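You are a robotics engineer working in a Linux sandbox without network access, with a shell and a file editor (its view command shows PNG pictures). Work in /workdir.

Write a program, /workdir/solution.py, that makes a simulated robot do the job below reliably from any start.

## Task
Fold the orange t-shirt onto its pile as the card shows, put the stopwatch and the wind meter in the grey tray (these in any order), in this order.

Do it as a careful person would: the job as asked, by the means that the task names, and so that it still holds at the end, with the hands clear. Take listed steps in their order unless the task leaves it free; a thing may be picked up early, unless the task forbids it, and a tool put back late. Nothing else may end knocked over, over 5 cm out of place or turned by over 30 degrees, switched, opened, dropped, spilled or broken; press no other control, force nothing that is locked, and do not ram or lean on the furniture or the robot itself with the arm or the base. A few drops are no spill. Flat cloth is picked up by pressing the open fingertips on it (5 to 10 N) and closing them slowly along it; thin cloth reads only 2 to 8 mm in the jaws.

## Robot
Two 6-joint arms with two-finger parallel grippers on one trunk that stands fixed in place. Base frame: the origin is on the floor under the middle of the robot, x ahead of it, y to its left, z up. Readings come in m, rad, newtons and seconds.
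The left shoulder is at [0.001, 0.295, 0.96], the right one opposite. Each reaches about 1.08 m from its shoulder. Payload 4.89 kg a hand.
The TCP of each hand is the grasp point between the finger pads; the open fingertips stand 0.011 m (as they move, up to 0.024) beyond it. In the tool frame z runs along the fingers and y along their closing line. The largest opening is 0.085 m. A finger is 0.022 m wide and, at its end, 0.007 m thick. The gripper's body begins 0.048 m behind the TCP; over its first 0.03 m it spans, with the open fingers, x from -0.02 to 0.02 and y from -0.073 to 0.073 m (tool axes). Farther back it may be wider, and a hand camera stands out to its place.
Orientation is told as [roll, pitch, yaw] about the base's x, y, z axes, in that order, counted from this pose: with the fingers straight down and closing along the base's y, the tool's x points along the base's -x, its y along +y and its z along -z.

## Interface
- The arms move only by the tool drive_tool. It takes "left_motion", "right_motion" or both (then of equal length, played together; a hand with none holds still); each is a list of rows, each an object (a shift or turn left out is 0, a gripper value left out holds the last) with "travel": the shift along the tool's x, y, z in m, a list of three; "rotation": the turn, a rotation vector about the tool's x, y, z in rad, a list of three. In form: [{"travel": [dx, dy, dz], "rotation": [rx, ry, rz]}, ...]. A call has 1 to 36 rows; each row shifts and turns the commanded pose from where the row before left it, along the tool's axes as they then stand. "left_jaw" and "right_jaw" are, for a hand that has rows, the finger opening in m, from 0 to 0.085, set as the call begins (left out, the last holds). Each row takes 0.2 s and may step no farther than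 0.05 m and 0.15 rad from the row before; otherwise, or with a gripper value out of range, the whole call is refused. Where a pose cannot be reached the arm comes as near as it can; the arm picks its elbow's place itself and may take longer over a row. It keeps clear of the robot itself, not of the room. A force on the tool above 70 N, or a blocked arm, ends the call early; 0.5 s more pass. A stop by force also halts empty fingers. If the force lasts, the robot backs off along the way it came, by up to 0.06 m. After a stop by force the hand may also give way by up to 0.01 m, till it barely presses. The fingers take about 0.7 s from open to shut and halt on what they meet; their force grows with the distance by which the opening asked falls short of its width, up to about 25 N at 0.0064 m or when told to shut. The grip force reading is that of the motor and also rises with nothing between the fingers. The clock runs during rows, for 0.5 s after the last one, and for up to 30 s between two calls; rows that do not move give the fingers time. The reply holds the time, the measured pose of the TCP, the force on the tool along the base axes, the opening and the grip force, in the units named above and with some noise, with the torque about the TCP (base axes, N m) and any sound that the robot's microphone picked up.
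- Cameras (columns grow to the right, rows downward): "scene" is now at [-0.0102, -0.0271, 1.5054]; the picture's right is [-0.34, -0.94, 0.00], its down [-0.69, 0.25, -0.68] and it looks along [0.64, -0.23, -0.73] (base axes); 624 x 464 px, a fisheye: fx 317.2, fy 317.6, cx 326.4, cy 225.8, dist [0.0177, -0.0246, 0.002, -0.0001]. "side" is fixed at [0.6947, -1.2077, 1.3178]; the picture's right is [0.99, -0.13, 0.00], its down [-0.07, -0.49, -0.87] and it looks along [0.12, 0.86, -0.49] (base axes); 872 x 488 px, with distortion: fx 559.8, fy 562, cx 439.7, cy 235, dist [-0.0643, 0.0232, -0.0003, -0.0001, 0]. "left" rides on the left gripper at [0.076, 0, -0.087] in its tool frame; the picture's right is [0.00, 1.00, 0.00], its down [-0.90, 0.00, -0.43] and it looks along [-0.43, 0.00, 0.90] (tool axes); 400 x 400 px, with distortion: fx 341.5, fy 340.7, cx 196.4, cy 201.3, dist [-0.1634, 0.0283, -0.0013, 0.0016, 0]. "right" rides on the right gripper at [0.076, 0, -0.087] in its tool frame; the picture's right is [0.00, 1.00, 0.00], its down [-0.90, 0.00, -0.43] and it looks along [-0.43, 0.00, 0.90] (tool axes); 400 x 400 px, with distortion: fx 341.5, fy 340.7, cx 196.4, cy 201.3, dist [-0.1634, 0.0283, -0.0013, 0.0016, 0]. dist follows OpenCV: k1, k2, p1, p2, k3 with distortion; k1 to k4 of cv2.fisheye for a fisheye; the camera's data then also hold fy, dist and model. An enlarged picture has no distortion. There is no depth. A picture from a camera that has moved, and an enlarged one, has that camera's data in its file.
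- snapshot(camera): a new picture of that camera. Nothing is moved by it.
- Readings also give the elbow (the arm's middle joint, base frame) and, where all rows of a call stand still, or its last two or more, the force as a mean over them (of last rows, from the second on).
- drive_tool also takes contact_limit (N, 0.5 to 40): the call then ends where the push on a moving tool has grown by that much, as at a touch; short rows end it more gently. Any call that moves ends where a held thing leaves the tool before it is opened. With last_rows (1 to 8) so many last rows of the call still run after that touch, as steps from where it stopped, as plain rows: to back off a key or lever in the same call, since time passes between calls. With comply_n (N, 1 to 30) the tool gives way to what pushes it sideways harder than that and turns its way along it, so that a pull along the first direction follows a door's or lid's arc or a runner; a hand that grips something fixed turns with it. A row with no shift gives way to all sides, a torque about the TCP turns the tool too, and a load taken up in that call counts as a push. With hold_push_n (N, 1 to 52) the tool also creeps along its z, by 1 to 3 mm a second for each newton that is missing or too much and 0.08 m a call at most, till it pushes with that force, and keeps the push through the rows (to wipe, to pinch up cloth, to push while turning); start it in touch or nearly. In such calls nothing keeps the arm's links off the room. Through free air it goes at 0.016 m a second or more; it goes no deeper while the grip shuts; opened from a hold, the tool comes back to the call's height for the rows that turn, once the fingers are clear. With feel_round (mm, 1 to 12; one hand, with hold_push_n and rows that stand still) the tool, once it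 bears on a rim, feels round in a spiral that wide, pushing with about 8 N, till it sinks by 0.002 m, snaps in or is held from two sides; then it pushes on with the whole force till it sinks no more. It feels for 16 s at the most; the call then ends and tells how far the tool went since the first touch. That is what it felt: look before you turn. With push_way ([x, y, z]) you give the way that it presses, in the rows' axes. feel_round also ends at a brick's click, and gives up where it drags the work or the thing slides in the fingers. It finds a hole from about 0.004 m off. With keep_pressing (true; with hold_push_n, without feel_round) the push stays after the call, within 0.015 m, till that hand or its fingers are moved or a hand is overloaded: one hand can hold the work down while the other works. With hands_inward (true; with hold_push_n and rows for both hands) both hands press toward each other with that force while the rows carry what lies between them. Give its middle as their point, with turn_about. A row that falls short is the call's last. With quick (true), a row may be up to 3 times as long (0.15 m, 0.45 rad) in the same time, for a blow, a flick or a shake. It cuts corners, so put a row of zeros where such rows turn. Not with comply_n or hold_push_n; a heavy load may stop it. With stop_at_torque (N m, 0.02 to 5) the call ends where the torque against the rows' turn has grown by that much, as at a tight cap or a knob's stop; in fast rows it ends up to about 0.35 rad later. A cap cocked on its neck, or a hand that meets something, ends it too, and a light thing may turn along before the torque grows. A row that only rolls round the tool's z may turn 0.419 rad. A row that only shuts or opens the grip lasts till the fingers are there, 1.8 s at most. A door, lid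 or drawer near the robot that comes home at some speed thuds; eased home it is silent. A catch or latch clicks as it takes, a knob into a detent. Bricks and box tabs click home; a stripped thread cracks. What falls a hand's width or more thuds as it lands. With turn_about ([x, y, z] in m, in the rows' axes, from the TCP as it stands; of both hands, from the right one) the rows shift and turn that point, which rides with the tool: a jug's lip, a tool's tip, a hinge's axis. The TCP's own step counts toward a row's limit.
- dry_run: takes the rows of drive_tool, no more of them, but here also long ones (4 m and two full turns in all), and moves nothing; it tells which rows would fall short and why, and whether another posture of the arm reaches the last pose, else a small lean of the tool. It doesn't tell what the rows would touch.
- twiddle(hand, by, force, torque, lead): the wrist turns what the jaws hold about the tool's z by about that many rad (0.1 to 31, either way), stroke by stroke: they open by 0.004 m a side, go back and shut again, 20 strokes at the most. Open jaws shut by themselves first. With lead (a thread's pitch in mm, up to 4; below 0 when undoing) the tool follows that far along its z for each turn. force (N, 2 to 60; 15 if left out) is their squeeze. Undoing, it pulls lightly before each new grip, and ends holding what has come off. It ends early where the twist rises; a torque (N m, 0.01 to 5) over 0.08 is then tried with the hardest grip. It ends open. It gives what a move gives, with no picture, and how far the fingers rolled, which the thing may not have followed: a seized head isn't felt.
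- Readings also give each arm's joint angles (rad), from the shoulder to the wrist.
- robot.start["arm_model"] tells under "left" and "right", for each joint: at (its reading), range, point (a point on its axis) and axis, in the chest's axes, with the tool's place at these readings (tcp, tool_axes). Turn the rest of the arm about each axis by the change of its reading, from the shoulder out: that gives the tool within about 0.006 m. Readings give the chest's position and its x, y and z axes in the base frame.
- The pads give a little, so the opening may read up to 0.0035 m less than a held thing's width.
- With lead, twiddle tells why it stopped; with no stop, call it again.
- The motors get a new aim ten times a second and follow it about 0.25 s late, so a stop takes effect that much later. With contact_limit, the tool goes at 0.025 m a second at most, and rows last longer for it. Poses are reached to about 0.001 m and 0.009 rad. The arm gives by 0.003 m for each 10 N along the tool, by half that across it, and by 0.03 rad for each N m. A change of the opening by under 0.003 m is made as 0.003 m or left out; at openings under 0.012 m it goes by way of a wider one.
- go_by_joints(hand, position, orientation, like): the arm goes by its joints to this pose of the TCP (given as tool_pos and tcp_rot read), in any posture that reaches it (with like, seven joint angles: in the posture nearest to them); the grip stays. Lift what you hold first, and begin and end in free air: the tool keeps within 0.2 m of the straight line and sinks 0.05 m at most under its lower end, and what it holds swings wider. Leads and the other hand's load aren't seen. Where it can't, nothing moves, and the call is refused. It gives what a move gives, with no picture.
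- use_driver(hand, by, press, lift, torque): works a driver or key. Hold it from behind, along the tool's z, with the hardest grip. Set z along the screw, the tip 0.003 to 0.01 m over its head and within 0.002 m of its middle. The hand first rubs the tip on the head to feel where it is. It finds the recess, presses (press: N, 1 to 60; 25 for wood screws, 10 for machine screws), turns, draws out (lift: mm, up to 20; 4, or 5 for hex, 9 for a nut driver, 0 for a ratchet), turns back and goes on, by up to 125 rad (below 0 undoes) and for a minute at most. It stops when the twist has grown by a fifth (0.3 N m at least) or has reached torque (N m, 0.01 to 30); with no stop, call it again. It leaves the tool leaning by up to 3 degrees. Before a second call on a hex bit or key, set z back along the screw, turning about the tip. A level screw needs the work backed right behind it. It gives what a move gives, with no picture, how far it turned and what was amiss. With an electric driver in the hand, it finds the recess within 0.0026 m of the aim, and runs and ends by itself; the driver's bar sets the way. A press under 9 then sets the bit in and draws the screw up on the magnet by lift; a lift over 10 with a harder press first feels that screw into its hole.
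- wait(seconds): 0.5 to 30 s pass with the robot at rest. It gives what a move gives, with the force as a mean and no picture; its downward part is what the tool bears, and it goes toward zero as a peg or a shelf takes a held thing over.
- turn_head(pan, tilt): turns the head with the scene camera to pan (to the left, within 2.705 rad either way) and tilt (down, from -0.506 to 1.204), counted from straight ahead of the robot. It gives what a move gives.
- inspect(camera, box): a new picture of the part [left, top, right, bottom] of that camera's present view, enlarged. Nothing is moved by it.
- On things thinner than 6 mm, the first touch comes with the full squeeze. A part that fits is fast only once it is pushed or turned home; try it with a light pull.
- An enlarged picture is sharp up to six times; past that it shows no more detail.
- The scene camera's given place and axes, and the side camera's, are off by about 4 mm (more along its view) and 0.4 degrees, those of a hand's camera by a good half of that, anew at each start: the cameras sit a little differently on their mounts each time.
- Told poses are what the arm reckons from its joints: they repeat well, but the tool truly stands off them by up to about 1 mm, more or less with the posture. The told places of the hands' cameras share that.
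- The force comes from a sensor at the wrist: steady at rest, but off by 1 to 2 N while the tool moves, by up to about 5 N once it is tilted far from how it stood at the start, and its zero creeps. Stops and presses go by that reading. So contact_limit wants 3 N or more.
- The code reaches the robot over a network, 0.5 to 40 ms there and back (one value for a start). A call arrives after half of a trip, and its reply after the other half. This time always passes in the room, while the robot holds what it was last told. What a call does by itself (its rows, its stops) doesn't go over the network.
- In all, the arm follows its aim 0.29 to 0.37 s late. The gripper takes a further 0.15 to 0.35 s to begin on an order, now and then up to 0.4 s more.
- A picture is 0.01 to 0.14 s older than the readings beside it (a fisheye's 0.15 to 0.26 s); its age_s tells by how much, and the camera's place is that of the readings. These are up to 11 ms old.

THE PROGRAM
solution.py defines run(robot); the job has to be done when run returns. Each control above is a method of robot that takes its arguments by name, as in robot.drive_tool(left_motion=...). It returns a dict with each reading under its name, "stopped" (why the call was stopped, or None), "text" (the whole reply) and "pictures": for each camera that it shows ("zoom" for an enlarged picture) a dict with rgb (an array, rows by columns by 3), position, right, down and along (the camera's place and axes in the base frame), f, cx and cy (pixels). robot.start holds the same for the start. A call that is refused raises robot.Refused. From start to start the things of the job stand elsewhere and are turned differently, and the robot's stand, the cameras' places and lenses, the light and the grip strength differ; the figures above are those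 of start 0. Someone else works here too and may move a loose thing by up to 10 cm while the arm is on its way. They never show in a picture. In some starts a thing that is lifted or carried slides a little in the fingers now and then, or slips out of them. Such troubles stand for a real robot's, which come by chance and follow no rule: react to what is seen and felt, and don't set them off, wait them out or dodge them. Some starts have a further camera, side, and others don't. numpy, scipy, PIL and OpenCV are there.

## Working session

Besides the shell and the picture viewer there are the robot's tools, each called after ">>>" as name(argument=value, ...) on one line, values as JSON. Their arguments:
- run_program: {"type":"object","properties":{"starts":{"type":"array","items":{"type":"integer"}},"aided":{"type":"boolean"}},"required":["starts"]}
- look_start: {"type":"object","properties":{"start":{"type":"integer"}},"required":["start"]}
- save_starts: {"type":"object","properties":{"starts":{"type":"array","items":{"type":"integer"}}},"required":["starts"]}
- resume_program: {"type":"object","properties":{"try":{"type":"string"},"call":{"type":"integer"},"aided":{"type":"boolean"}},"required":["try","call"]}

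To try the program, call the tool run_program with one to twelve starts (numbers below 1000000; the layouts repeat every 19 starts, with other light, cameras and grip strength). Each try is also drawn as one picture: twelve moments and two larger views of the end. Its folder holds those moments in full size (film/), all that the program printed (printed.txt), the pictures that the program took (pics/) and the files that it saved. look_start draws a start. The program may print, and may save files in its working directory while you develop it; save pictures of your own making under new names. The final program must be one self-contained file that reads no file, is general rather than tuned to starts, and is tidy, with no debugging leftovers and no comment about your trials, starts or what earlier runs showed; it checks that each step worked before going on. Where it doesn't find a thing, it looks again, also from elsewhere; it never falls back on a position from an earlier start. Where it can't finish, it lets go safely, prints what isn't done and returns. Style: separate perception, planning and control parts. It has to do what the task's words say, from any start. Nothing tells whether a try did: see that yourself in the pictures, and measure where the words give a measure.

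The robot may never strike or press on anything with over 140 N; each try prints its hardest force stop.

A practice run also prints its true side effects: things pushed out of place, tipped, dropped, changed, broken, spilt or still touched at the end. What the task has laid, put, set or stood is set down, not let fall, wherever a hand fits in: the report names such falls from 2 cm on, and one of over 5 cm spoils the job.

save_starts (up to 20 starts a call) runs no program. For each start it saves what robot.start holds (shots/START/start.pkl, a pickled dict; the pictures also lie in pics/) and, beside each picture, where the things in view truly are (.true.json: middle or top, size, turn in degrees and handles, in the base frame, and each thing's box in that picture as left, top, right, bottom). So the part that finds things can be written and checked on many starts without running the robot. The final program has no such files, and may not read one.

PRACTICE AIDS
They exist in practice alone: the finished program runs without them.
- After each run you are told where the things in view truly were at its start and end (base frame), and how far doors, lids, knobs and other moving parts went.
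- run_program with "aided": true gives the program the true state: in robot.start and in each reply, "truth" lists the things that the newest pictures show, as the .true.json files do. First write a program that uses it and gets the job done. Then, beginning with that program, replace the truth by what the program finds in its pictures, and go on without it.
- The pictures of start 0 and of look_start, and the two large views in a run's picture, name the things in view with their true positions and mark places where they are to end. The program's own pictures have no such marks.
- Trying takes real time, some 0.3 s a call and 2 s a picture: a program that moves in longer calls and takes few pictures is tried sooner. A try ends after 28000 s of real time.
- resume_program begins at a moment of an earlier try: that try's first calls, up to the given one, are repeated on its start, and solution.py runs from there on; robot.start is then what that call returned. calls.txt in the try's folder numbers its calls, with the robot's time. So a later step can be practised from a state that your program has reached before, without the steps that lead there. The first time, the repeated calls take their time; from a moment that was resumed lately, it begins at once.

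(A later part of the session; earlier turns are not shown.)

```bash
cd /workdir; grep -n "CASE\|BRING\|WARN" runs/041_start209/log.txt; sed -n '/CASE stopwatch 0.012/,$p' runs/041_start209/log.txt | cut -c1-170 | head -150
```

```text
38:BRING wind meter on_wall False off False [-759. -262.]
61:CASE ok after 1 tray [0.735, 0.35, 75]
62:CASE wind meter 0.027 1.57
80:CASE ok after 0 tray [0.734, 0.35, 75]
81:CASE wind meter 0.008 1.57
97:BRING wind meter on_wall False off False [-125.    1.]
120:CASE ok after 1 tray [0.734, 0.35, 75]
121:CASE wind meter -0.012 1.57
137:BRING wind meter on_wall False off False [3. 4.]
160:CASE ok after 1 tray [0.734, 0.35, 75]
161:CASE wind meter -0.035 0.0
180:BRING wind meter on_wall True off False [-38.   2.]
203:CASE ok after 1 tray [0.735, 0.351, 75]
204:CASE wind meter 0.02 0.2
222:CASE ok after 0 tray [0.737, 0.359, 74]
229:BRING stopwatch on_wall False off False [-547. -212.]
251:CASE ok after 1 tray [0.74, 0.358, 75]
252:CASE stopwatch 0.033 1.57
269:BRING stopwatch on_wall False off True [-110.   -9.]
282:BRING stopwatch on_wall False off False [-141.  -10.]
303:CASE ok after 2 tray [0.74, 0.36, 74]
304:CASE stopwatch 0.012 1.57
321:BRING stopwatch on_wall True off False [-91.  -1.]
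336:BRING stopwatch on_wall False off False [-104.    9.]
357:CASE ok after 2 tray [0.742, 0.366, 75]
358:CASE stopwatch -0.015 0.0
375:CASE ok after 0 tray [0.743, 0.365, 74]
CASE stopwatch 0.012 1.57
plan plan_carry cost 0.00 slack 0.071 {'left': 1} left cpu 0.1
travel<approach t=626.9 r=913 |l [0.738, 0.108, 0.873] F[-0.2, -0.2, 0.1] op 0.0852 g 0 |r [0.212, -0.811, 1.16] F[-0.2, 0.1, 0.4] op 0.0852 g 0 
FOUND stopwatch [0.735, 0.339, -117] err [1. 2.] -15 m_76
take<carry t=628.6 r=916 |l [0.738, 0.108, 0.796] F[0.0, 0.1, 0.2] op 0.0812 g 0 
feel<take t=630.4 r=918 |l [0.738, 0.108, 0.768] F[0.0, 0.3, -0.2] op 0.0812 g 0 
set_jaws<take t=632.6 r=921 |l [0.738, 0.108, 0.768] F[-0.1, 0.2, 0.0] op 0.0540 g 31 
<genexpr><convey t=636.2 r=928 |l [0.72, 0.05, 0.806] F[-0.1, 0.2, -0.6] op 0.0540 g 31 
<lambda><carry t=637.2 r=930 |l [0.72, 0.05, 0.792] F[0.1, 0.0, -0.5] op 0.0540 g 30 
set_jaws<release t=638.4 r=932 |l [0.72, 0.05, 0.792] F[-0.3, 0.0, -0.1] op 0.0616 g 0 
release<carry t=639.6 r=934 |l [0.72, 0.051, 0.852] F[-0.2, 0.1, -0.2] op 0.0616 g 0 
travel<picture_of t=642.9 r=937 |l [0.786, 0.133, 1.012] F[-0.2, 0.0, -0.2] op 0.0852 g 0 |r [0.212, -0.811, 1.16] F[-0.2, 0.0, 0.7] op 0.0852 g 0 
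FOUND tray [0.74, 0.359, 74] err [2. 0.] -1 m_77
travel<picture_of t=649.9 r=949 |l [0.79, 0.184, 0.956] F[-0.2, -0.1, 0.4] op 0.0852 g 0 |r [0.212, -0.811, 1.16] F[0.3, 0.0, 1.1] op 0.0852 g 0 
FOUND wind meter [0.745, 0.406, 164] err [2. 0.] -1 m_78
travel<picture_of t=653.3 r=954 |l [0.765, 0.051, 0.954] F[-0.3, 0.3, 0.2] op 0.0852 g 0 |r [0.212, -0.811, 1.16] F[0.0, -0.2, 0.4] op 0.0852 g 0 
FOUND stopwatch [0.715, 0.271, 102] err [1. 1.] 112 m_79
BRING stopwatch on_wall True off False [-91.  -1.]
plan plan_carry cost 0.00 slack 0.071 {'left': 1} left cpu 0.0
travel<approach t=658.8 r=961 |l [0.718, 0.04, 0.874] F[0.1, 0.0, -0.3] op 0.0852 g 0 |r [0.212, -0.811, 1.16] F[0.2, -0.4, 0.6] op 0.0852 g 0 
FOUND stopwatch [0.714, 0.274, 51] err [-0.  4.] 61 m_80
take<carry t=659.9 r=963 |l [0.719, 0.04, 0.817] F[-0.6, 0.0, -0.5] op 0.0812 g 0 
feel<take t=661.7 r=966 |l [0.718, 0.04, 0.788] F[0.0, 0.1, 0.2] op 0.0812 g 0 
set_jaws<take t=663.9 r=969 |l [0.718, 0.04, 0.788] F[-0.1, -0.3, -0.2] op 0.0000 g 22 
set_jaws<release t=665.5 r=972 |l [0.718, 0.04, 0.788] F[-0.4, -0.1, -0.1] op 0.0812 g 0 
release<take t=666.7 r=974 |l [0.718, 0.04, 0.848] F[0.2, 0.5, -0.6] op 0.0812 g 0 
travel<picture_of t=669.9 r=978 |l [0.76, 0.168, 1.012] F[-0.4, -0.1, -0.6] op 0.0852 g 0 |r [0.212, -0.811, 1.16] F[0.2, -0.1, 0.2] op 0.0852 g 0 
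FOUND tray [0.742, 0.366, 74] err [2. 1.] -1 m_81
travel<picture_of t=676.9 r=992 |l [0.763, 0.217, 0.956] F[-0.3, -0.1, -0.7] op 0.0852 g 0 |r [0.212, -0.811, 1.16] F[0.4, -0.3, 0.3] op 0.0852 g 0 
FOUND wind meter [0.747, 0.412, 164] err [1. 1.] 0 m_82
travel<picture_of t=680.4 r=999 |l [0.741, 0.078, 0.954] F[-0.3, 0.3, -0.2] op 0.0852 g 0 |r [0.212, -0.811, 1.16] F[0.5, -0.2, 0.6] op 0.0852 g 0 
FOUND stopwatch [0.704, 0.268, 73] err [1. 1.] 98 m_83
BRING stopwatch on_wall False off False [-104.    9.]
plan plan_carry cost 0.00 slack 0.071 {'left': 1} left cpu 0.0
travel<approach t=683.8 r=1006 |l [0.709, 0.037, 0.873] F[0.0, 0.1, 0.5] op 0.0852 g 0 |r [0.212, -0.811, 1.16] F[0.0, -0.7, 1.1] op 0.0852 g 0 
FOUND stopwatch [0.703, 0.267, 70] err [-0. -0.] 96 m_84
take<carry t=685.7 r=1011 |l [0.707, 0.038, 0.792] F[-0.1, 0.4, -0.2] op 0.0812 g 0 
feel<take t=687.5 r=1014 |l [0.708, 0.037, 0.764] F[-0.6, 0.3, 0.0] op 0.0812 g 0 
set_jaws<take t=689.8 r=1019 |l [0.708, 0.037, 0.764] F[-0.4, 0.6, 2.6] op 0.0568 g 31 
<genexpr><convey t=691.6 r=1023 |l [0.739, 0.116, 0.806] F[-0.5, 0.0, -0.8] op 0.0568 g 31 
GONE False cells 1990 [0.12 0.24 0.31 0.58] true 0.002 m_85
INHAND -0.0014 true 0.0014 m_86
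lower<carry t=692.8 r=1028 |l [0.739, 0.114, 0.806] F[-0.3, 0.3, -1.0] op 0.0568 g 31 
feel<lower t=695.4 r=1034 |l [0.739, 0.114, 0.768] F[0.1, 0.2, 1.0] op 0.0568 g 31 [('stopped', "stopped in row 11 (left hand): the force on the tool changed by as much a
feel<lower t=696.4 r=1037 |l [0.739, 0.114, 0.768] F[-0.6, 0.4, 1.2] op 0.0568 g 31 [('stopped', "stopped in row 3 (left hand): the force on the tool changed by as much a
set_jaws<release t=697.6 r=1039 |l [0.739, 0.114, 0.768] F[-0.5, 0.3, 0.2] op 0.0616 g 0 
release<carry t=698.9 r=1040 |l [0.739, 0.114, 0.827] F[-0.4, 0.5, -0.7] op 0.0616 g 0 
travel<picture_of t=702.1 r=1047 |l [0.761, 0.176, 1.012] F[-0.3, -0.2, -0.4] op 0.0852 g 0 |r [0.212, -0.811, 1.16] F[-0.3, -0.1, 0.6] op 0.0852 g 0 
FOUND tray [0.742, 0.366, 75] err [2. 1.] 0 m_87
travel<picture_of t=709.3 r=1064 |l [0.763, 0.224, 0.956] F[-0.5, -0.3, -0.2] op 0.0852 g 0 |r [0.212, -0.811, 1.16] F[-0.3, -0.3, 0.8] op 0.0852 g 0 
FOUND wind meter [0.747, 0.412, 164] err [1. 1.] 0 m_88
travel<picture_of t=712.7 r=1072 |l [0.758, 0.156, 0.954] F[-0.5, -0.2, -0.6] op 0.0852 g 0 |r [0.212, -0.811, 1.16] F[-0.1, -0.4, 0.7] op 0.0852 g 0 
FOUND stopwatch [0.736, 0.345, -30] err [1. 2.] -6 m_89
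CASE ok after 2 tray [0.742, 0.366, 75]
CASE stopwatch -0.015 0.0
plan plan_carry cost 0.00 slack 0.071 {'left': 1} left cpu 0.0
travel<approach t=718.2 r=1083 |l [0.739, 0.114, 0.873] F[-0.3, 0.1, -0.1] op 0.0852 g 0 |r [0.212, -0.811, 1.16] F[-0.6, -0.8, 0.8] op 0.0852 g 0 
FOUND stopwatch [0.735, 0.344, 113] err [-0.  1.] 137 m_90
take<carry t=719.9 r=1087 |l [0.739, 0.116, 0.797] F[-0.4, 0.0, 0.4] op 0.0812 g 0 
feel<take t=721.8 r=1090 |l [0.739, 0.114, 0.778] F[-0.4, -0.6, 1.7] op 0.0816 g 1 [('stopped', "stopped in row 7 (left hand): the force on the tool changed by as much as
feel<take t=723.0 r=1093 |l [0.739, 0.114, 0.777] F[-0.2, 0.4, 3.9] op 0.0816 g 1 [('stopped', "stopped in row 3 (left hand): the force on the tool changed by as much as 
rise<take t=723.8 r=1095 |l [0.739, 0.114, 0.781] F[-0.7, 0.0, -0.2] op 0.0812 g 0 
set_jaws<take t=725.8 r=1099 |l [0.739, 0.114, 0.786] F[-1.5, -0.1, 10.9] op 0.0000 g 21 
set_jaws<release t=728.0 r=1104 |l [0.739, 0.115, 0.786] F[-0.6, 0.1, 0.5] op 0.0808 g 0 
release<take t=729.2 r=1106 |l [0.739, 0.115, 0.841] F[-0.4, 0.3, -0.2] op 0.0808 g 0 
travel<picture_of t=732.5 r=1111 |l [0.771, 0.1, 1.011] F[-0.6, 0.0, -0.1] op 0.0848 g 0 |r [0.212, -0.811, 1.16] F[-0.2, -0.2, 0.7] op 0.0852 g 0 
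FOUND tray [0.743, 0.365, 74] err [2. 0.] -1 m_91
travel<picture_of t=739.8 r=1127 |l [0.778, 0.148, 0.957] F[0.1, 0.2, 0.3] op 0.0848 g 0 |r [0.212, -0.811, 1.16] F[0.0, -0.2, 0.1] op 0.0852 g 0 
FOUND wind meter [0.747, 0.41, 164] err [ 2. -0.] 0 m_92
travel<picture_of t=743.2 r=1133 |l [0.765, 0.079, 0.954] F[-0.1, 0.4, 0.4] op 0.0848 g 0 |r [0.212, -0.811, 1.16] F[0.2, -0.4, -0.1] op 0.0852 g 0 
FOUND stopwatch [0.74, 0.346, -24] err [ 1. -0.] 0 m_93
CASE ok after 0 tray [0.743, 0.365, 74]
travel<rest t=749.7 r=1143 |l [0.21, 0.812, 1.156] F[-0.3, 0.2, -0.2] op 0.0848 g 0 |r [0.212, -0.811, 1.16] F[-0.1, -0.1, 0.4] op 0.0852 g 0 
END
```

View /workdir/runs/041_start209/film.png

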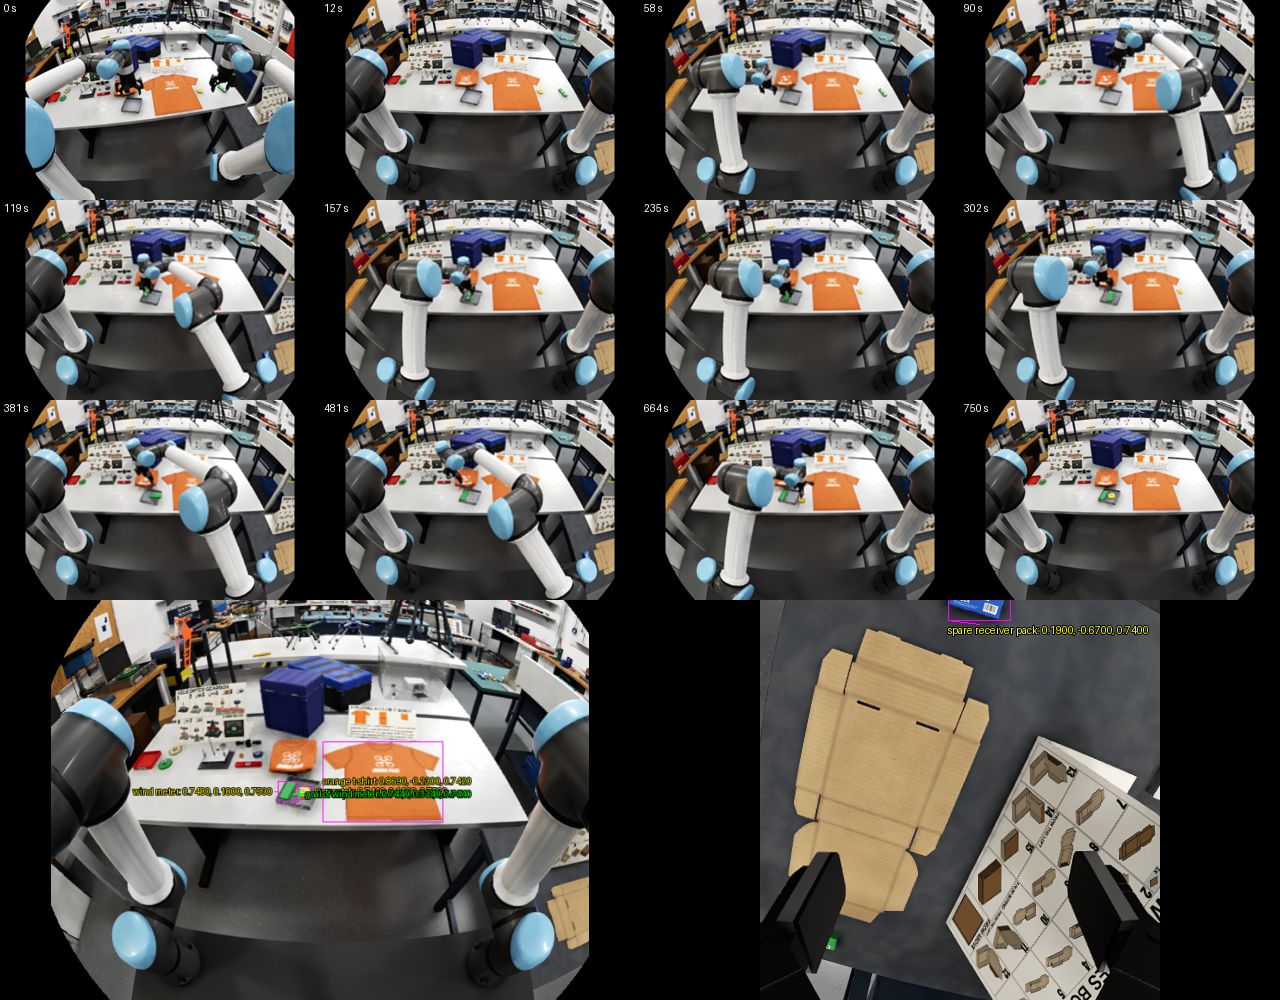

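```bash
cd /workdir && cat src/a_geom.py src/b_see.py
```

```text
import collections
import copy
import itertools
import re

import cv2
import numpy as np
from scipy.optimize import least_squares
from scipy.spatial.transform import Rotation

HANDS = ("left", "right")
UP = np.array([0.0, 0.0, 1.0])
TOOL_DOWN = np.diag([-1.0, 1.0, -1.0])
TIP = 0.024                      # shut fingertips beyond the TCP
FINGER_WIDTH = 0.022
FINGER_THICKNESS = 0.007
WIDE_OPEN = 0.085
CAMERA_PLACE = np.array([0.076, 0.0, -0.087])

SHIRT, PILE, TRAY, STOPWATCH, WIND_METER = "t-shirt", "pile", "tray", "stopwatch", "wind meter"
SIZES = {SHIRT: (0.49, 0.365, 0.003), PILE: (0.244, 0.215, 0.041), TRAY: (0.14, 0.14, 0.025),
         STOPWATCH: (0.055, 0.055, 0.018), WIND_METER: (0.10, 0.04, 0.019)}     # length, width, height
SLEEVES = (0.18, 0.55)           # the band from one sleeve's end to the other's
TRAY_WALL, TRAY_FLOOR = 0.005, 0.004


class Trouble(Exception):
    """A step did not work and trying again did not help."""


# --------------------------------------------------------------------------
# Geometry and the arms' model
# --------------------------------------------------------------------------

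def other(hand):
    return HANDS[hand == "left"]


def dot(a, b):
    return (a * b).sum(-1)


def unit(a):
    a = np.asarray(a, float)
    return a / np.linalg.norm(a, axis=-1, keepdims=True)


def flat(a):
    return np.asarray(a, float) * [1, 1, 0]


def distance(a, b):
    """The level distance between points."""
    return np.linalg.norm(flat(a - b), axis=-1)


def left_of(a):
    return a[..., [1, 0, 2]] * [-1, 1, 0]


def heading(a):
    return np.arctan2(a[..., 1], a[..., 0])


def direction(angle):
    angle = np.asarray(angle, float)
    return np.stack([np.cos(angle), np.sin(angle), 0 * angle], -1)


def wrap(angle):
    return (angle + np.pi) % (2 * np.pi) - np.pi


class Frame:
    """A level frame on the table: a point and a direction ahead."""

    def __init__(self, origin, angle):
        self.origin, self.angle = np.array(origin, float), float(angle)
        self.ahead = direction(self.angle)
        self.left = left_of(self.ahead)

    def at(self, ahead, left=0.0, up=0.0):
        return self.origin + ahead * self.ahead + left * self.left + up * UP

    def local(self, points):
        offset = np.asarray(points) - self.origin
        return np.stack([offset @ self.ahead, offset @ self.left], -1)

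    def moved(self, ahead=0.0, left=0.0, turn=0.0):
        return Frame(self.at(ahead, left), self.angle + turn)

    def toward(self, goal, share):
        return Frame(self.origin + share * flat(goal.origin - self.origin),
                     self.angle + share * wrap(goal.angle - self.angle))

    def facing(self, angle, step):
        """The frame turned by whole steps so that it points most nearly along `angle`."""
        return self.moved(turn=step * np.round(wrap(angle - self.angle) / step))

    def grid(self, length, width, count=7):
        """Points that cover a rectangle about the origin."""
        steps = np.linspace(-0.5, 0.5, count)
        return self.at(length * steps[:, None, None], width * steps[:, None]).reshape(-1, 3)

    def outside(self, points, length, width):
        """How far points lie outside a rectangle about the origin."""
        return np.linalg.norm(np.maximum(np.abs(self.local(points)) - [length / 2, width / 2], 0), axis=-1)


def footprints(points, things, margin):
    """Whether points lie within `margin` of any of the things, given as frames by their names."""
    near = np.zeros(np.shape(points)[:-1], bool)
    for name, frame in things.items():
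        near |= frame.outside(points, *SIZES[name][:2]) <= margin
        if name == SHIRT:
            near |= frame.moved((SIZES[SHIRT][0] - SLEEVES[0]) / 2).outside(points, *SLEEVES) <= margin
    return near


def grip_frame(line, lean=0.0, pitch=0.0, flip=1):
    """Tool axes for fingers that close across the level `line`.

    `pitch` tips the fingers along the line, `lean` to its left; `flip` turns
    the hand by half a turn about them.
    """
    lean = np.asarray(lean, float)[..., None]
    pitch = np.asarray(pitch, float)[..., None]
    side = left_of(line)
    y = (side * np.cos(lean) + UP * np.sin(lean)) * flip
    z = (side * np.sin(lean) - UP * np.cos(lean)) * np.cos(pitch) + line * np.sin(pitch)
    y = np.broadcast_to(y, z.shape)
    return np.stack([np.cross(y, z), y, z], -1)


def tip_length(opening):
    """How far the fingertips stand beyond the TCP at this opening."""
    return 0.0245 - 0.0135 * (opening / WIDE_OPEN) ** 2.2


def tip_pose(tip, axes, opening=0.0):
    """The pose that puts the point between the fingertips at `tip`."""
    return tip - tip_length(opening) * axes[:, 2], axes


def standing(point, axes, opening):
    """The pose whose lowest fingertip is level with `point`, the fingers on either side of it."""
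    return tip_pose(point + tip_sag(axes, opening) * UP, axes, opening)


def shifted(pose, shift):
    return pose[0] + shift, pose[1]


def tip_sag(axes, opening):
    """How far the lowest fingertip corner lies under the point between the tips."""
    return abs(axes[2, 0]) * FINGER_WIDTH / 2 + abs(axes[2, 1]) * (opening / 2 + FINGER_THICKNESS)


class Arm:
    """Closed-form model of one arm (elbow up), with its links as capsules."""

    RADII = np.array([0.06, 0.062, 0.045, 0.045, 0.045, 0.045, 0.028, 0.022, 0.014])

    def __init__(self, model, chest):
        points, axes = np.array(model["point"]), np.array(model["axis"])
        normal = axes[1]
        self.base = points[0] + chest
        self.sign = -np.sign(axes[0][2])
        self.upper = np.linalg.norm(np.cross(points[3] - points[1], normal))
        self.fore = np.linalg.norm(np.cross(points[4] - points[3], normal))
        self.wrist_offset = (points[5] - points[0]) @ normal
        self.upper_offset = (points[1] - points[0]) @ normal
        self.wrist = abs((points[6] - points[5]) @ axes[5])
        self.tool = abs((np.array(model["tcp"]) - points[5]) @ axes[6])
        self.roll_limit = min(np.abs(model["range"][6]).min(), np.pi) - 0.12

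    def solve(self, p, axes):
        """Spare reach outward and inward, the two last joint angles and the links at the given poses."""
        p = np.broadcast_to(p, axes.shape[:-1])
        x, y, z = axes[..., 0], axes[..., 1], axes[..., 2]
        centre = p - self.tool * z
        out = centre - self.base
        radius = np.hypot(out[..., 0], out[..., 1])
        ahead = direction(heading(out) - np.arcsin(np.clip(self.wrist_offset / radius, -1, 1)))
        side = left_of(ahead)
        link = unit(np.cross(z, side))
        wrist2 = centre - self.wrist * link
        wrist1 = wrist2 - self.wrist_offset * side
        far, high = dot(wrist1 - self.base, ahead), (wrist1 - self.base)[..., 2]
        span = np.hypot(far, high)
        bend = np.arccos(np.clip((span**2 - self.upper**2 - self.fore**2) / (2 * self.upper * self.fore), -1, 1))
        rise = np.arctan2(far, high) - np.arctan2(self.fore * np.sin(bend), self.upper + self.fore * np.cos(bend))
        elbow = self.base + self.upper * (np.sin(rise)[..., None] * ahead + np.cos(rise)[..., None] * UP)
        shift = self.upper_offset * side
        links = [(self.base + shift, elbow + shift), (elbow + 1.1 * shift, elbow), (elbow, wrist1),
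                 (wrist1 - 0.02 * np.sign(self.wrist_offset) * side, wrist2), (wrist2 - 0.02 * link, centre),
                 (centre - 0.02 * z, p - 0.125 * z), (p - 0.075 * z - 0.035 * y, p - 0.075 * z + 0.035 * y),
                 (p - 0.11 * z, p - 0.095 * z + 0.078 * x), (p - 0.07 * z, p)]
        return {"reach": self.upper + self.fore - span,
                "room": span - 0.18,
                "swing": np.arcsin(np.clip(dot(z, side), -1, 1)),
                "roll": np.arctan2(-dot(y, link), -dot(x, link)),
                "links": np.stack([np.stack(ends, -2) for ends in links], -3)}

    def spheres(self, p, axes, opening):
        """Rows of centre and radius that enclose the arm and its fingers."""
        fingers = [[p + axes @ [0, side * (opening / 2 + out), z] for out, z in ((0.016, -0.06), (0.006, tip_length(opening) - 0.005))]
                   for side in (-1, 1)]
        links = np.concatenate([self.solve(p, axes)["links"][:-2], fingers, [[self.base, self.base - 0.17 * UP]]])
        centres = links[:, :1] + (links[:, 1:] - links[:, :1]) * np.linspace(0, 1, 9)[:, None]
        radii = np.r_[self.RADII[:5] + 0.012, self.RADII[5:7], 0.014, 0.014, 0.075]
        return np.column_stack([centres.reshape(-1, 3), radii.repeat(9)])


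def gap(state_a, state_b):
    """The least distance between the two arms."""
    a, b = state_a["links"], state_b["links"]
    along = np.linspace(0, 1, 7)[:, None]
    points = (a[..., :1, :] + (a[..., 1:, :] - a[..., :1, :]) * along)[..., :, None, :, :]
    start = b[..., None, :, :1, :]
    axis = b[..., None, :, 1:, :] - start
    foot = np.clip(dot(points - start, axis) / dot(axis, axis), 0, 1)[..., None]
    apart = np.linalg.norm(points - start - foot * axis, axis=-1).min(-1)
    return (apart - Arm.RADII[:, None] - Arm.RADII).min((-1, -2))


def lowest(state):
    """The height of the arm's lowest part, the fingers apart."""
    return (state["links"][..., :-1, :, 2].min(-1) - Arm.RADII[:-1]).min(-1)


# --------------------------------------------------------------------------
# Perception
# --------------------------------------------------------------------------

def project(picture, points):
    """The pixels at which a picture shows points of the base frame."""
    offset = points - np.asarray(picture["position"])
    depth = np.maximum(offset @ np.asarray(picture["along"]), 1e-3)
    x, y = offset @ np.asarray(picture["right"]) / depth, offset @ np.asarray(picture["down"]) / depth
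    k = picture.get("dist")
    if k is not None and picture.get("model") == "fisheye":
        radius = np.hypot(x, y) + 1e-9
        angle = np.arctan(radius)
        scale = angle * np.polyval([*k[3::-1], 1], angle**2) / radius
        x, y = x * scale, y * scale
    elif k is not None:
        square = np.minimum(x * x + y * y, 1.5)
        scale = 1 + k[0] * square + k[1] * square**2 + k[4] * square**3
        x, y = (x * scale + 2 * k[2] * x * y + k[3] * (square + 2 * x * x),
                y * scale + k[2] * (square + 2 * y * y) + 2 * k[3] * x * y)
    return picture["f"] * x + picture["cx"], picture.get("fy", picture["f"]) * y + picture["cy"]


class TopView:
    """A map of the level plane through `centre`, drawn from pictures; the table's white is 1."""

    def __init__(self, centre, half, cell, pictures):
        steps = np.arange(-half, half, cell)
        x, y = np.meshgrid(centre[0] - steps, centre[1] - steps, indexing="ij")
        self.points, self.cell = np.stack([x, y, np.full_like(x, centre[2])], -1), cell
        self.centre = np.array(centre, float)
        self.rgb, self.sharpness = np.zeros(self.points.shape, "f4"), np.zeros(x.shape)
        for picture in pictures:
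            self.add(picture)

    @property
    def seen(self):
        return self.sharpness > 0

    def add(self, picture):
        """Draw in what a picture shows better than the earlier ones, leaving out what the arms hide."""
        rgb, eye = picture["rgb"].astype("f4"), np.asarray(picture["position"])
        light = rgb.min(-1)
        white = np.maximum(np.median(rgb[light >= np.percentile(light, 80)], axis=0), 170)
        column, row = (a.astype("f4") for a in project(picture, self.points))
        rays = unit(self.points - eye)
        facing = rays @ np.asarray(picture["along"])
        shown = (facing > 0.55) & (column > 2) & (column < rgb.shape[1] - 3) & (row > 2) & (row < rgb.shape[0] - 3)
        for *centre, radius in picture["arms"]:
            shown &= rays @ (centre - eye) < np.sqrt(max(dot(centre - eye, centre - eye) - radius**2, 0))
        sharpness = shown * facing * rays[..., 2] / (self.centre[2] - eye[2])
        better = sharpness > self.sharpness
        self.rgb[better] = cv2.remap(rgb / white, column, row, cv2.INTER_LINEAR)[better]
        self.sharpness[better] = sharpness[better]

    def without(self, mask):
        """A copy of the map that does not show the cells of `mask`."""
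        view = copy.copy(self)
        view.rgb, view.sharpness = self.rgb * ~mask[..., None], self.sharpness * ~mask
        return view

    def space(self, mask):
        """How far each cell lies inside a mask."""
        return cv2.distanceTransform(np.pad(mask, 1).astype("u1"), cv2.DIST_L2, 5)[1:-1, 1:-1] * self.cell

    def depth(self, mask):
        """How far each cell lies inside a mask or, below 0, outside it."""
        return self.space(mask) - self.space(~mask)

    def largest(self, mask):
        return max(self.blobs(mask, 0.0, np.inf), key=np.sum, default=mask)

    def hull(self, mask):
        """The convex hull of a mask's largest patch."""
        corners = cv2.convexHull(cv2.findNonZero(self.largest(mask).astype("u1")))
        return cv2.fillConvexPoly(np.zeros(mask.shape, "u1"), corners, 1) > 0

    def before(self, mask):
        """The cells that lie between the robot and a mask's largest patch, with a margin."""
        ray, far = np.degrees(heading(self.points) + np.pi).astype(int), distance(self.points, 0)
        patch, first = self.largest(mask), np.full(361, np.inf)
        np.minimum.at(first, ray[patch], far[patch])
        return self.morph(far < first[ray], cv2.MORPH_DILATE, 0.04)

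    def cells(self, points):
        """The indices of the cells in which points lie."""
        index = np.round((self.points[0, 0] - points)[..., :2] / self.cell).astype(int)
        return tuple(np.moveaxis(index.clip(0, len(self.points) - 1), -1, 0))

    def morph(self, mask, how, size):
        kernel = cv2.getStructuringElement(cv2.MORPH_ELLIPSE, (round(size / self.cell) | 1,) * 2)
        return cv2.morphologyEx(mask.astype("u1"), how, kernel) > 0

    def blobs(self, mask, least, most):
        """The patches of a mask, holes filled, whose area lies between the bounds; the most central first."""
        patches = []
        for contour in cv2.findContours(mask.astype("u1"), cv2.RETR_EXTERNAL, cv2.CHAIN_APPROX_NONE)[0]:
            if least < cv2.contourArea(contour) * self.cell**2 < most:
                patches.append(cv2.drawContours(np.zeros(mask.shape, "u1"), [contour], 0, 1, -1) > 0)
        return sorted(patches, key=lambda patch: distance(self.middle(patch), self.centre))

    def middle(self, patch):
        return self.points[patch].mean(0)

    def outline(self, patch):
        """The points of a patch's border, but for those where the view ends."""
        inner, seen = (self.morph(mask, cv2.MORPH_ERODE, size * self.cell) for mask, size in ((patch, 3), (self.seen, 7)))
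        return self.points[patch & ~inner & seen]

    def colour(self, name):
        """Where the map has the colour of the thing named."""
        red, green, blue = np.moveaxis(self.rgb, -1, 0)
        if name == STOPWATCH:
            return (green - blue > 0.27 * green + 0.04) & (green - blue > 0.68 * (red - blue)) & (green < 1.15 * red)
        if name == WIND_METER:
            return (green - red > 0.15 * green + 0.03) & (green - blue > 0.1 * green)
        orange = (red - blue > 0.2 * (red + green + blue)) & (red > 0.25) & (green < 0.78 * red) & (green - blue > 0.08 * red)
        return self.morph(orange, cv2.MORPH_OPEN, 3 * self.cell)

    def folded_cloth(self, most):
        """The patches of folded shirts, with the print filled in even where it reaches an edge."""
        return [whole for patch in self.blobs(self.colour(SHIRT), 0.022, most)
                for whole in self.blobs(self.morph(patch, cv2.MORPH_CLOSE, 0.045), 0.033, most)]

    def small_things(self):
        """Where the stopwatch and the wind meter are, with a margin."""
        mask = self.morph(self.colour(STOPWATCH) | self.colour(WIND_METER), cv2.MORPH_CLOSE, 0.03)
        return self.morph(mask, cv2.MORPH_DILATE, 0.01)

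    def bare(self):
        """Where the map shows nothing but the table's white, in light or shade."""
        return (self.rgb.min(-1) > 0.72) & (np.ptp(self.rgb, axis=-1) < 0.16)


def fit_box(outline, angle):
    """The middle, length and width of a folded shape that points about along `angle`; None if an edge is not in view."""
    def misfit(trial):
        local = Frame(outline[0], trial).local(outline)
        edges = np.percentile(local, [4, 96], axis=0)
        return np.minimum(np.abs(local[:, None] - edges).min((1, 2)), 0.012).mean()

    frame = Frame(outline[0], min(angle + np.radians(np.arange(-25, 25, 0.25)), key=misfit))
    low, high = np.percentile(frame.local(outline), [4, 96], axis=0)
    x, y = (frame.local(outline) - (low + high) / 2).T
    sides, ends = np.abs(x) < 0.4 * (high - low)[0], np.abs(y) < 0.4 * (high - low)[1]
    edges = sides & (y < 0), sides & (y > 0), ends & (x < 0), ends & (x > 0)
    if min(map(np.sum, edges)) < 15:
        return None
    slant = np.mean([np.polyfit(x[edge], y[edge], 1)[0] for edge in edges[:2]])      # midway between sides that taper
    frame = frame.moved(turn=np.clip(slant, -0.07, 0.07))
    x, y = frame.local(outline).T
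    right, left, near, far = (np.percentile(values[edge], share)
                              for values, edge, share in zip((y, y, x, x), edges, (50, 50, 15, 92)))
    return frame.moved((near + far) / 2, (left + right) / 2), far - near, left - right


def find_shirt(view):
    """The middle of the spread shirt, pointing to the collar; it is measured from the hem and the side seams."""
    for patch in view.blobs(view.colour(SHIRT), 0.14, 0.28):
        points, orange = view.points[view.seen][::23], patch[view.seen][::23]
        trials = [Frame(view.middle(patch), angle).moved(-0.024) for angle in np.radians(np.arange(0, 360, 3))]
        frame = max(trials, key=lambda trial: np.mean(footprints(points, {SHIRT: trial}, 0.0) == orange))
        for _ in range(2):
            x, y = frame.local(view.outline(patch)).T
            hem = np.median(x[(x < x.min() + 0.05) & (np.abs(y) < 0.14)])
            body = (x > hem + 0.03) & (x < hem + 0.24)
            sides = [body & (side * y > 0.1) for side in (-1, 1)]
            if min(side.sum() for side in sides) < 20:
                return None
            slope, offset = np.mean([np.polyfit(x[side] - hem, y[side], 1) for side in sides], 0)
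            frame = frame.moved(hem, offset, np.arctan(slope))
        return frame.moved(SIZES[SHIRT][0] / 2)


def find_pile(view):
    """The pile's middle, pointing to the collars: away from the print, which lies toward the fold."""
    for patch in view.folded_cloth(0.09):
        white = view.morph(patch, cv2.MORPH_ERODE, 0.02) & (view.rgb[..., 2] > 0.45)
        outline = view.outline(patch)
        if white.any() and len(outline) * view.cell > 0.55:
            box = fit_box(outline, heading(view.middle(patch) - view.middle(white)))
            return box and box[0]


def find_small(view, name):
    """The middle of the wind meter, pointing along it, or of the stopwatch, pointing to its buttons."""
    length, width, _ = SIZES[name]
    mask = view.morph(view.colour(name), cv2.MORPH_CLOSE, 0.024)
    for patch in view.blobs(mask, 0.35 * length * width, 2 * length * width):
        middle, sides, angle = cv2.minAreaRect(view.points[patch][:, :2].astype("f4"))
        if abs(max(sides) - length) > 0.025 or min(sides) > width + 0.025:
            continue
        frame = Frame([*middle, view.centre[2]], np.radians(angle + 90 * (sides[1] > sides[0])))
        if name == STOPWATCH:
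            ring = np.abs(distance(view.points, frame.origin) - width / 2 - 0.003) < 0.003
            buttons = ring & view.seen & (view.rgb.max(-1) < 0.33)
            if buttons.any():
                frame = Frame(frame.origin, heading(view.middle(buttons) - frame.origin))
        return frame


def find_tray(view):
    """The tray's middle, square with its walls: four dark bands between a light floor and the table."""
    nominal = SIZES[TRAY][0] / 2 - 0.006 + 2 * view.cell
    contents = view.small_things()
    light, shown = view.rgb.max(-1), view.seen & ~contents
    steps = np.arange(-int(0.115 / view.cell), int(0.115 / view.cell) + 1) * view.cell
    offsets = -np.stack(np.meshgrid(steps, steps, [0], indexing="ij"), -1)[:, :, 0]

    def mean_over(image, weights):
        return cv2.filter2D(image.astype("f4"), -1, (weights / weights.sum()).astype("f4"))

    def lightness(weights, power=1):
        return (mean_over(light**power * shown, weights) + 0.05 * 0.8**power) / (mean_over(shown, weights) + 0.05)

    middle = distance(offsets, 0) < 0.035
    floor = lightness(middle)
    grey = mean_over((np.ptp(view.rgb, axis=-1) < 0.14) & view.seen | contents, middle) > 0.9
    blemish = np.sqrt(np.maximum(lightness(middle, 2) - floor**2, 0)) + 0.1 * distance(view.points, view.centre)

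    def best_at(angle, half, band=3.5 * view.cell):
        contrasts = []
        for wall in angle + np.arange(4) * np.pi / 2:
            out, along = np.moveaxis(Frame([0, 0, 0], wall).local(offsets), -1, 0)
            outer, inner = (lightness(np.maximum(1 - 2 * np.abs((out - half) / band - side), 0) * (np.abs(along) < 0.055))
                            for side in (0.5, -0.5))
            contrasts.append(np.minimum(outer, floor + 0.1) - inner)
        score = grey * (0.7 * np.min(contrasts, 0) + 0.3 * np.mean(contrasts, 0) - 0.7 * blemish)
        return score.max(), angle, half, tuple(view.points.reshape(-1, 3)[score.argmax()])

    _, angle, _, _ = max(best_at(angle, nominal, 0.005 + 2.5 * view.cell) for angle in np.radians(np.arange(0, 90, 5)))
    _, _, half, _ = max(best_at(angle, half) for half in nominal + np.linspace(-0.003, 0.003, 5))
    score, angle, _, place = max(best_at(angle, half) for angle in angle + np.radians(np.arange(-4, 5)))
    if score > 0.17 - 24 * view.cell:
        return Frame(place, angle)


def find(name, view):
    """The frame of the thing named, or None where the map does not show it."""
    if name in (STOPWATCH, WIND_METER):
        return find_small(view, name)
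    return {SHIRT: find_shirt, PILE: find_pile, TRAY: find_tray}[name](view)


def glimpse(name, view):
    """Where the thing named may be, though the map shows it only roughly or in part."""
    if name == TRAY:
        frame = find_tray(view)
        return frame and frame.origin
    length, width, _ = SIZES[name]
    mask = view.colour(name) if name in (SHIRT, PILE) else view.morph(view.colour(name), cv2.MORPH_CLOSE, 0.024)
    for patch in view.blobs(mask, (0.5 if name == SHIRT else 0.33) * length * width, 1.8 * length * width):
        return view.middle(patch)


def measure_fold(view, angle):
    """The middle, length and width of the folded cloth in view, and how far any of it sticks out at the sides."""
    for patch in view.folded_cloth(0.3):
        outline = view.outline(patch)
        box = fit_box(outline, angle)
        if box:
            return *box, np.abs(box[0].local(outline)[:, 1]).max() - box[2] / 2


def mount_error(pictures, places):
    """How far a camera sits off its told place, to its right and down, from where two pictures show the same thing."""
    effects = []
    for picture, place in zip(pictures, places):
        sight, shifts = place - picture["position"], np.array([picture["right"], picture["down"]])
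        effects.append((shifts - np.outer(shifts[:, 2], sight / sight[2])).T)
    return np.linalg.lstsq(effects[0] - effects[1], places[1] - places[0], rcond=0.1)[0]


def place_in_hand(view, name, grip):
    """How far along the grip's line the middle of the thing in the fingers lies, from its end under the camera."""
    along, across = grip.local(view.points[view.morph(view.colour(name), cv2.MORPH_OPEN, 0.003)]).T
    offsets = along[np.abs(across) < 0.013] - SIZES[name][0] / 2
    offsets = offsets[offsets < 0.03]
    return offsets.max() if len(offsets) else 0.0


def tray_has_gone(view, tray):
    """Whether a partial view lacks a wall of the tray: a dark band with a lighter one outside it."""
    shown = view.seen & ~view.small_things()
    for wall in np.arange(4) * np.pi / 2:
        out, along = np.moveaxis(tray.moved(turn=wall).moved(SIZES[TRAY][0] / 2).local(view.points), -1, 0)
        outer, inner = (view.rgb[shown & (np.abs(along) < 0.06) & (np.abs(out - place) < 0.006)].max(-1)
                        for place in (0.008, -0.009))
        if min(len(outer), len(inner)) * view.cell**2 > 2e-4 and np.percentile(outer, 75) < np.percentile(inner, 25) + 0.2:
            return True
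    return False
```

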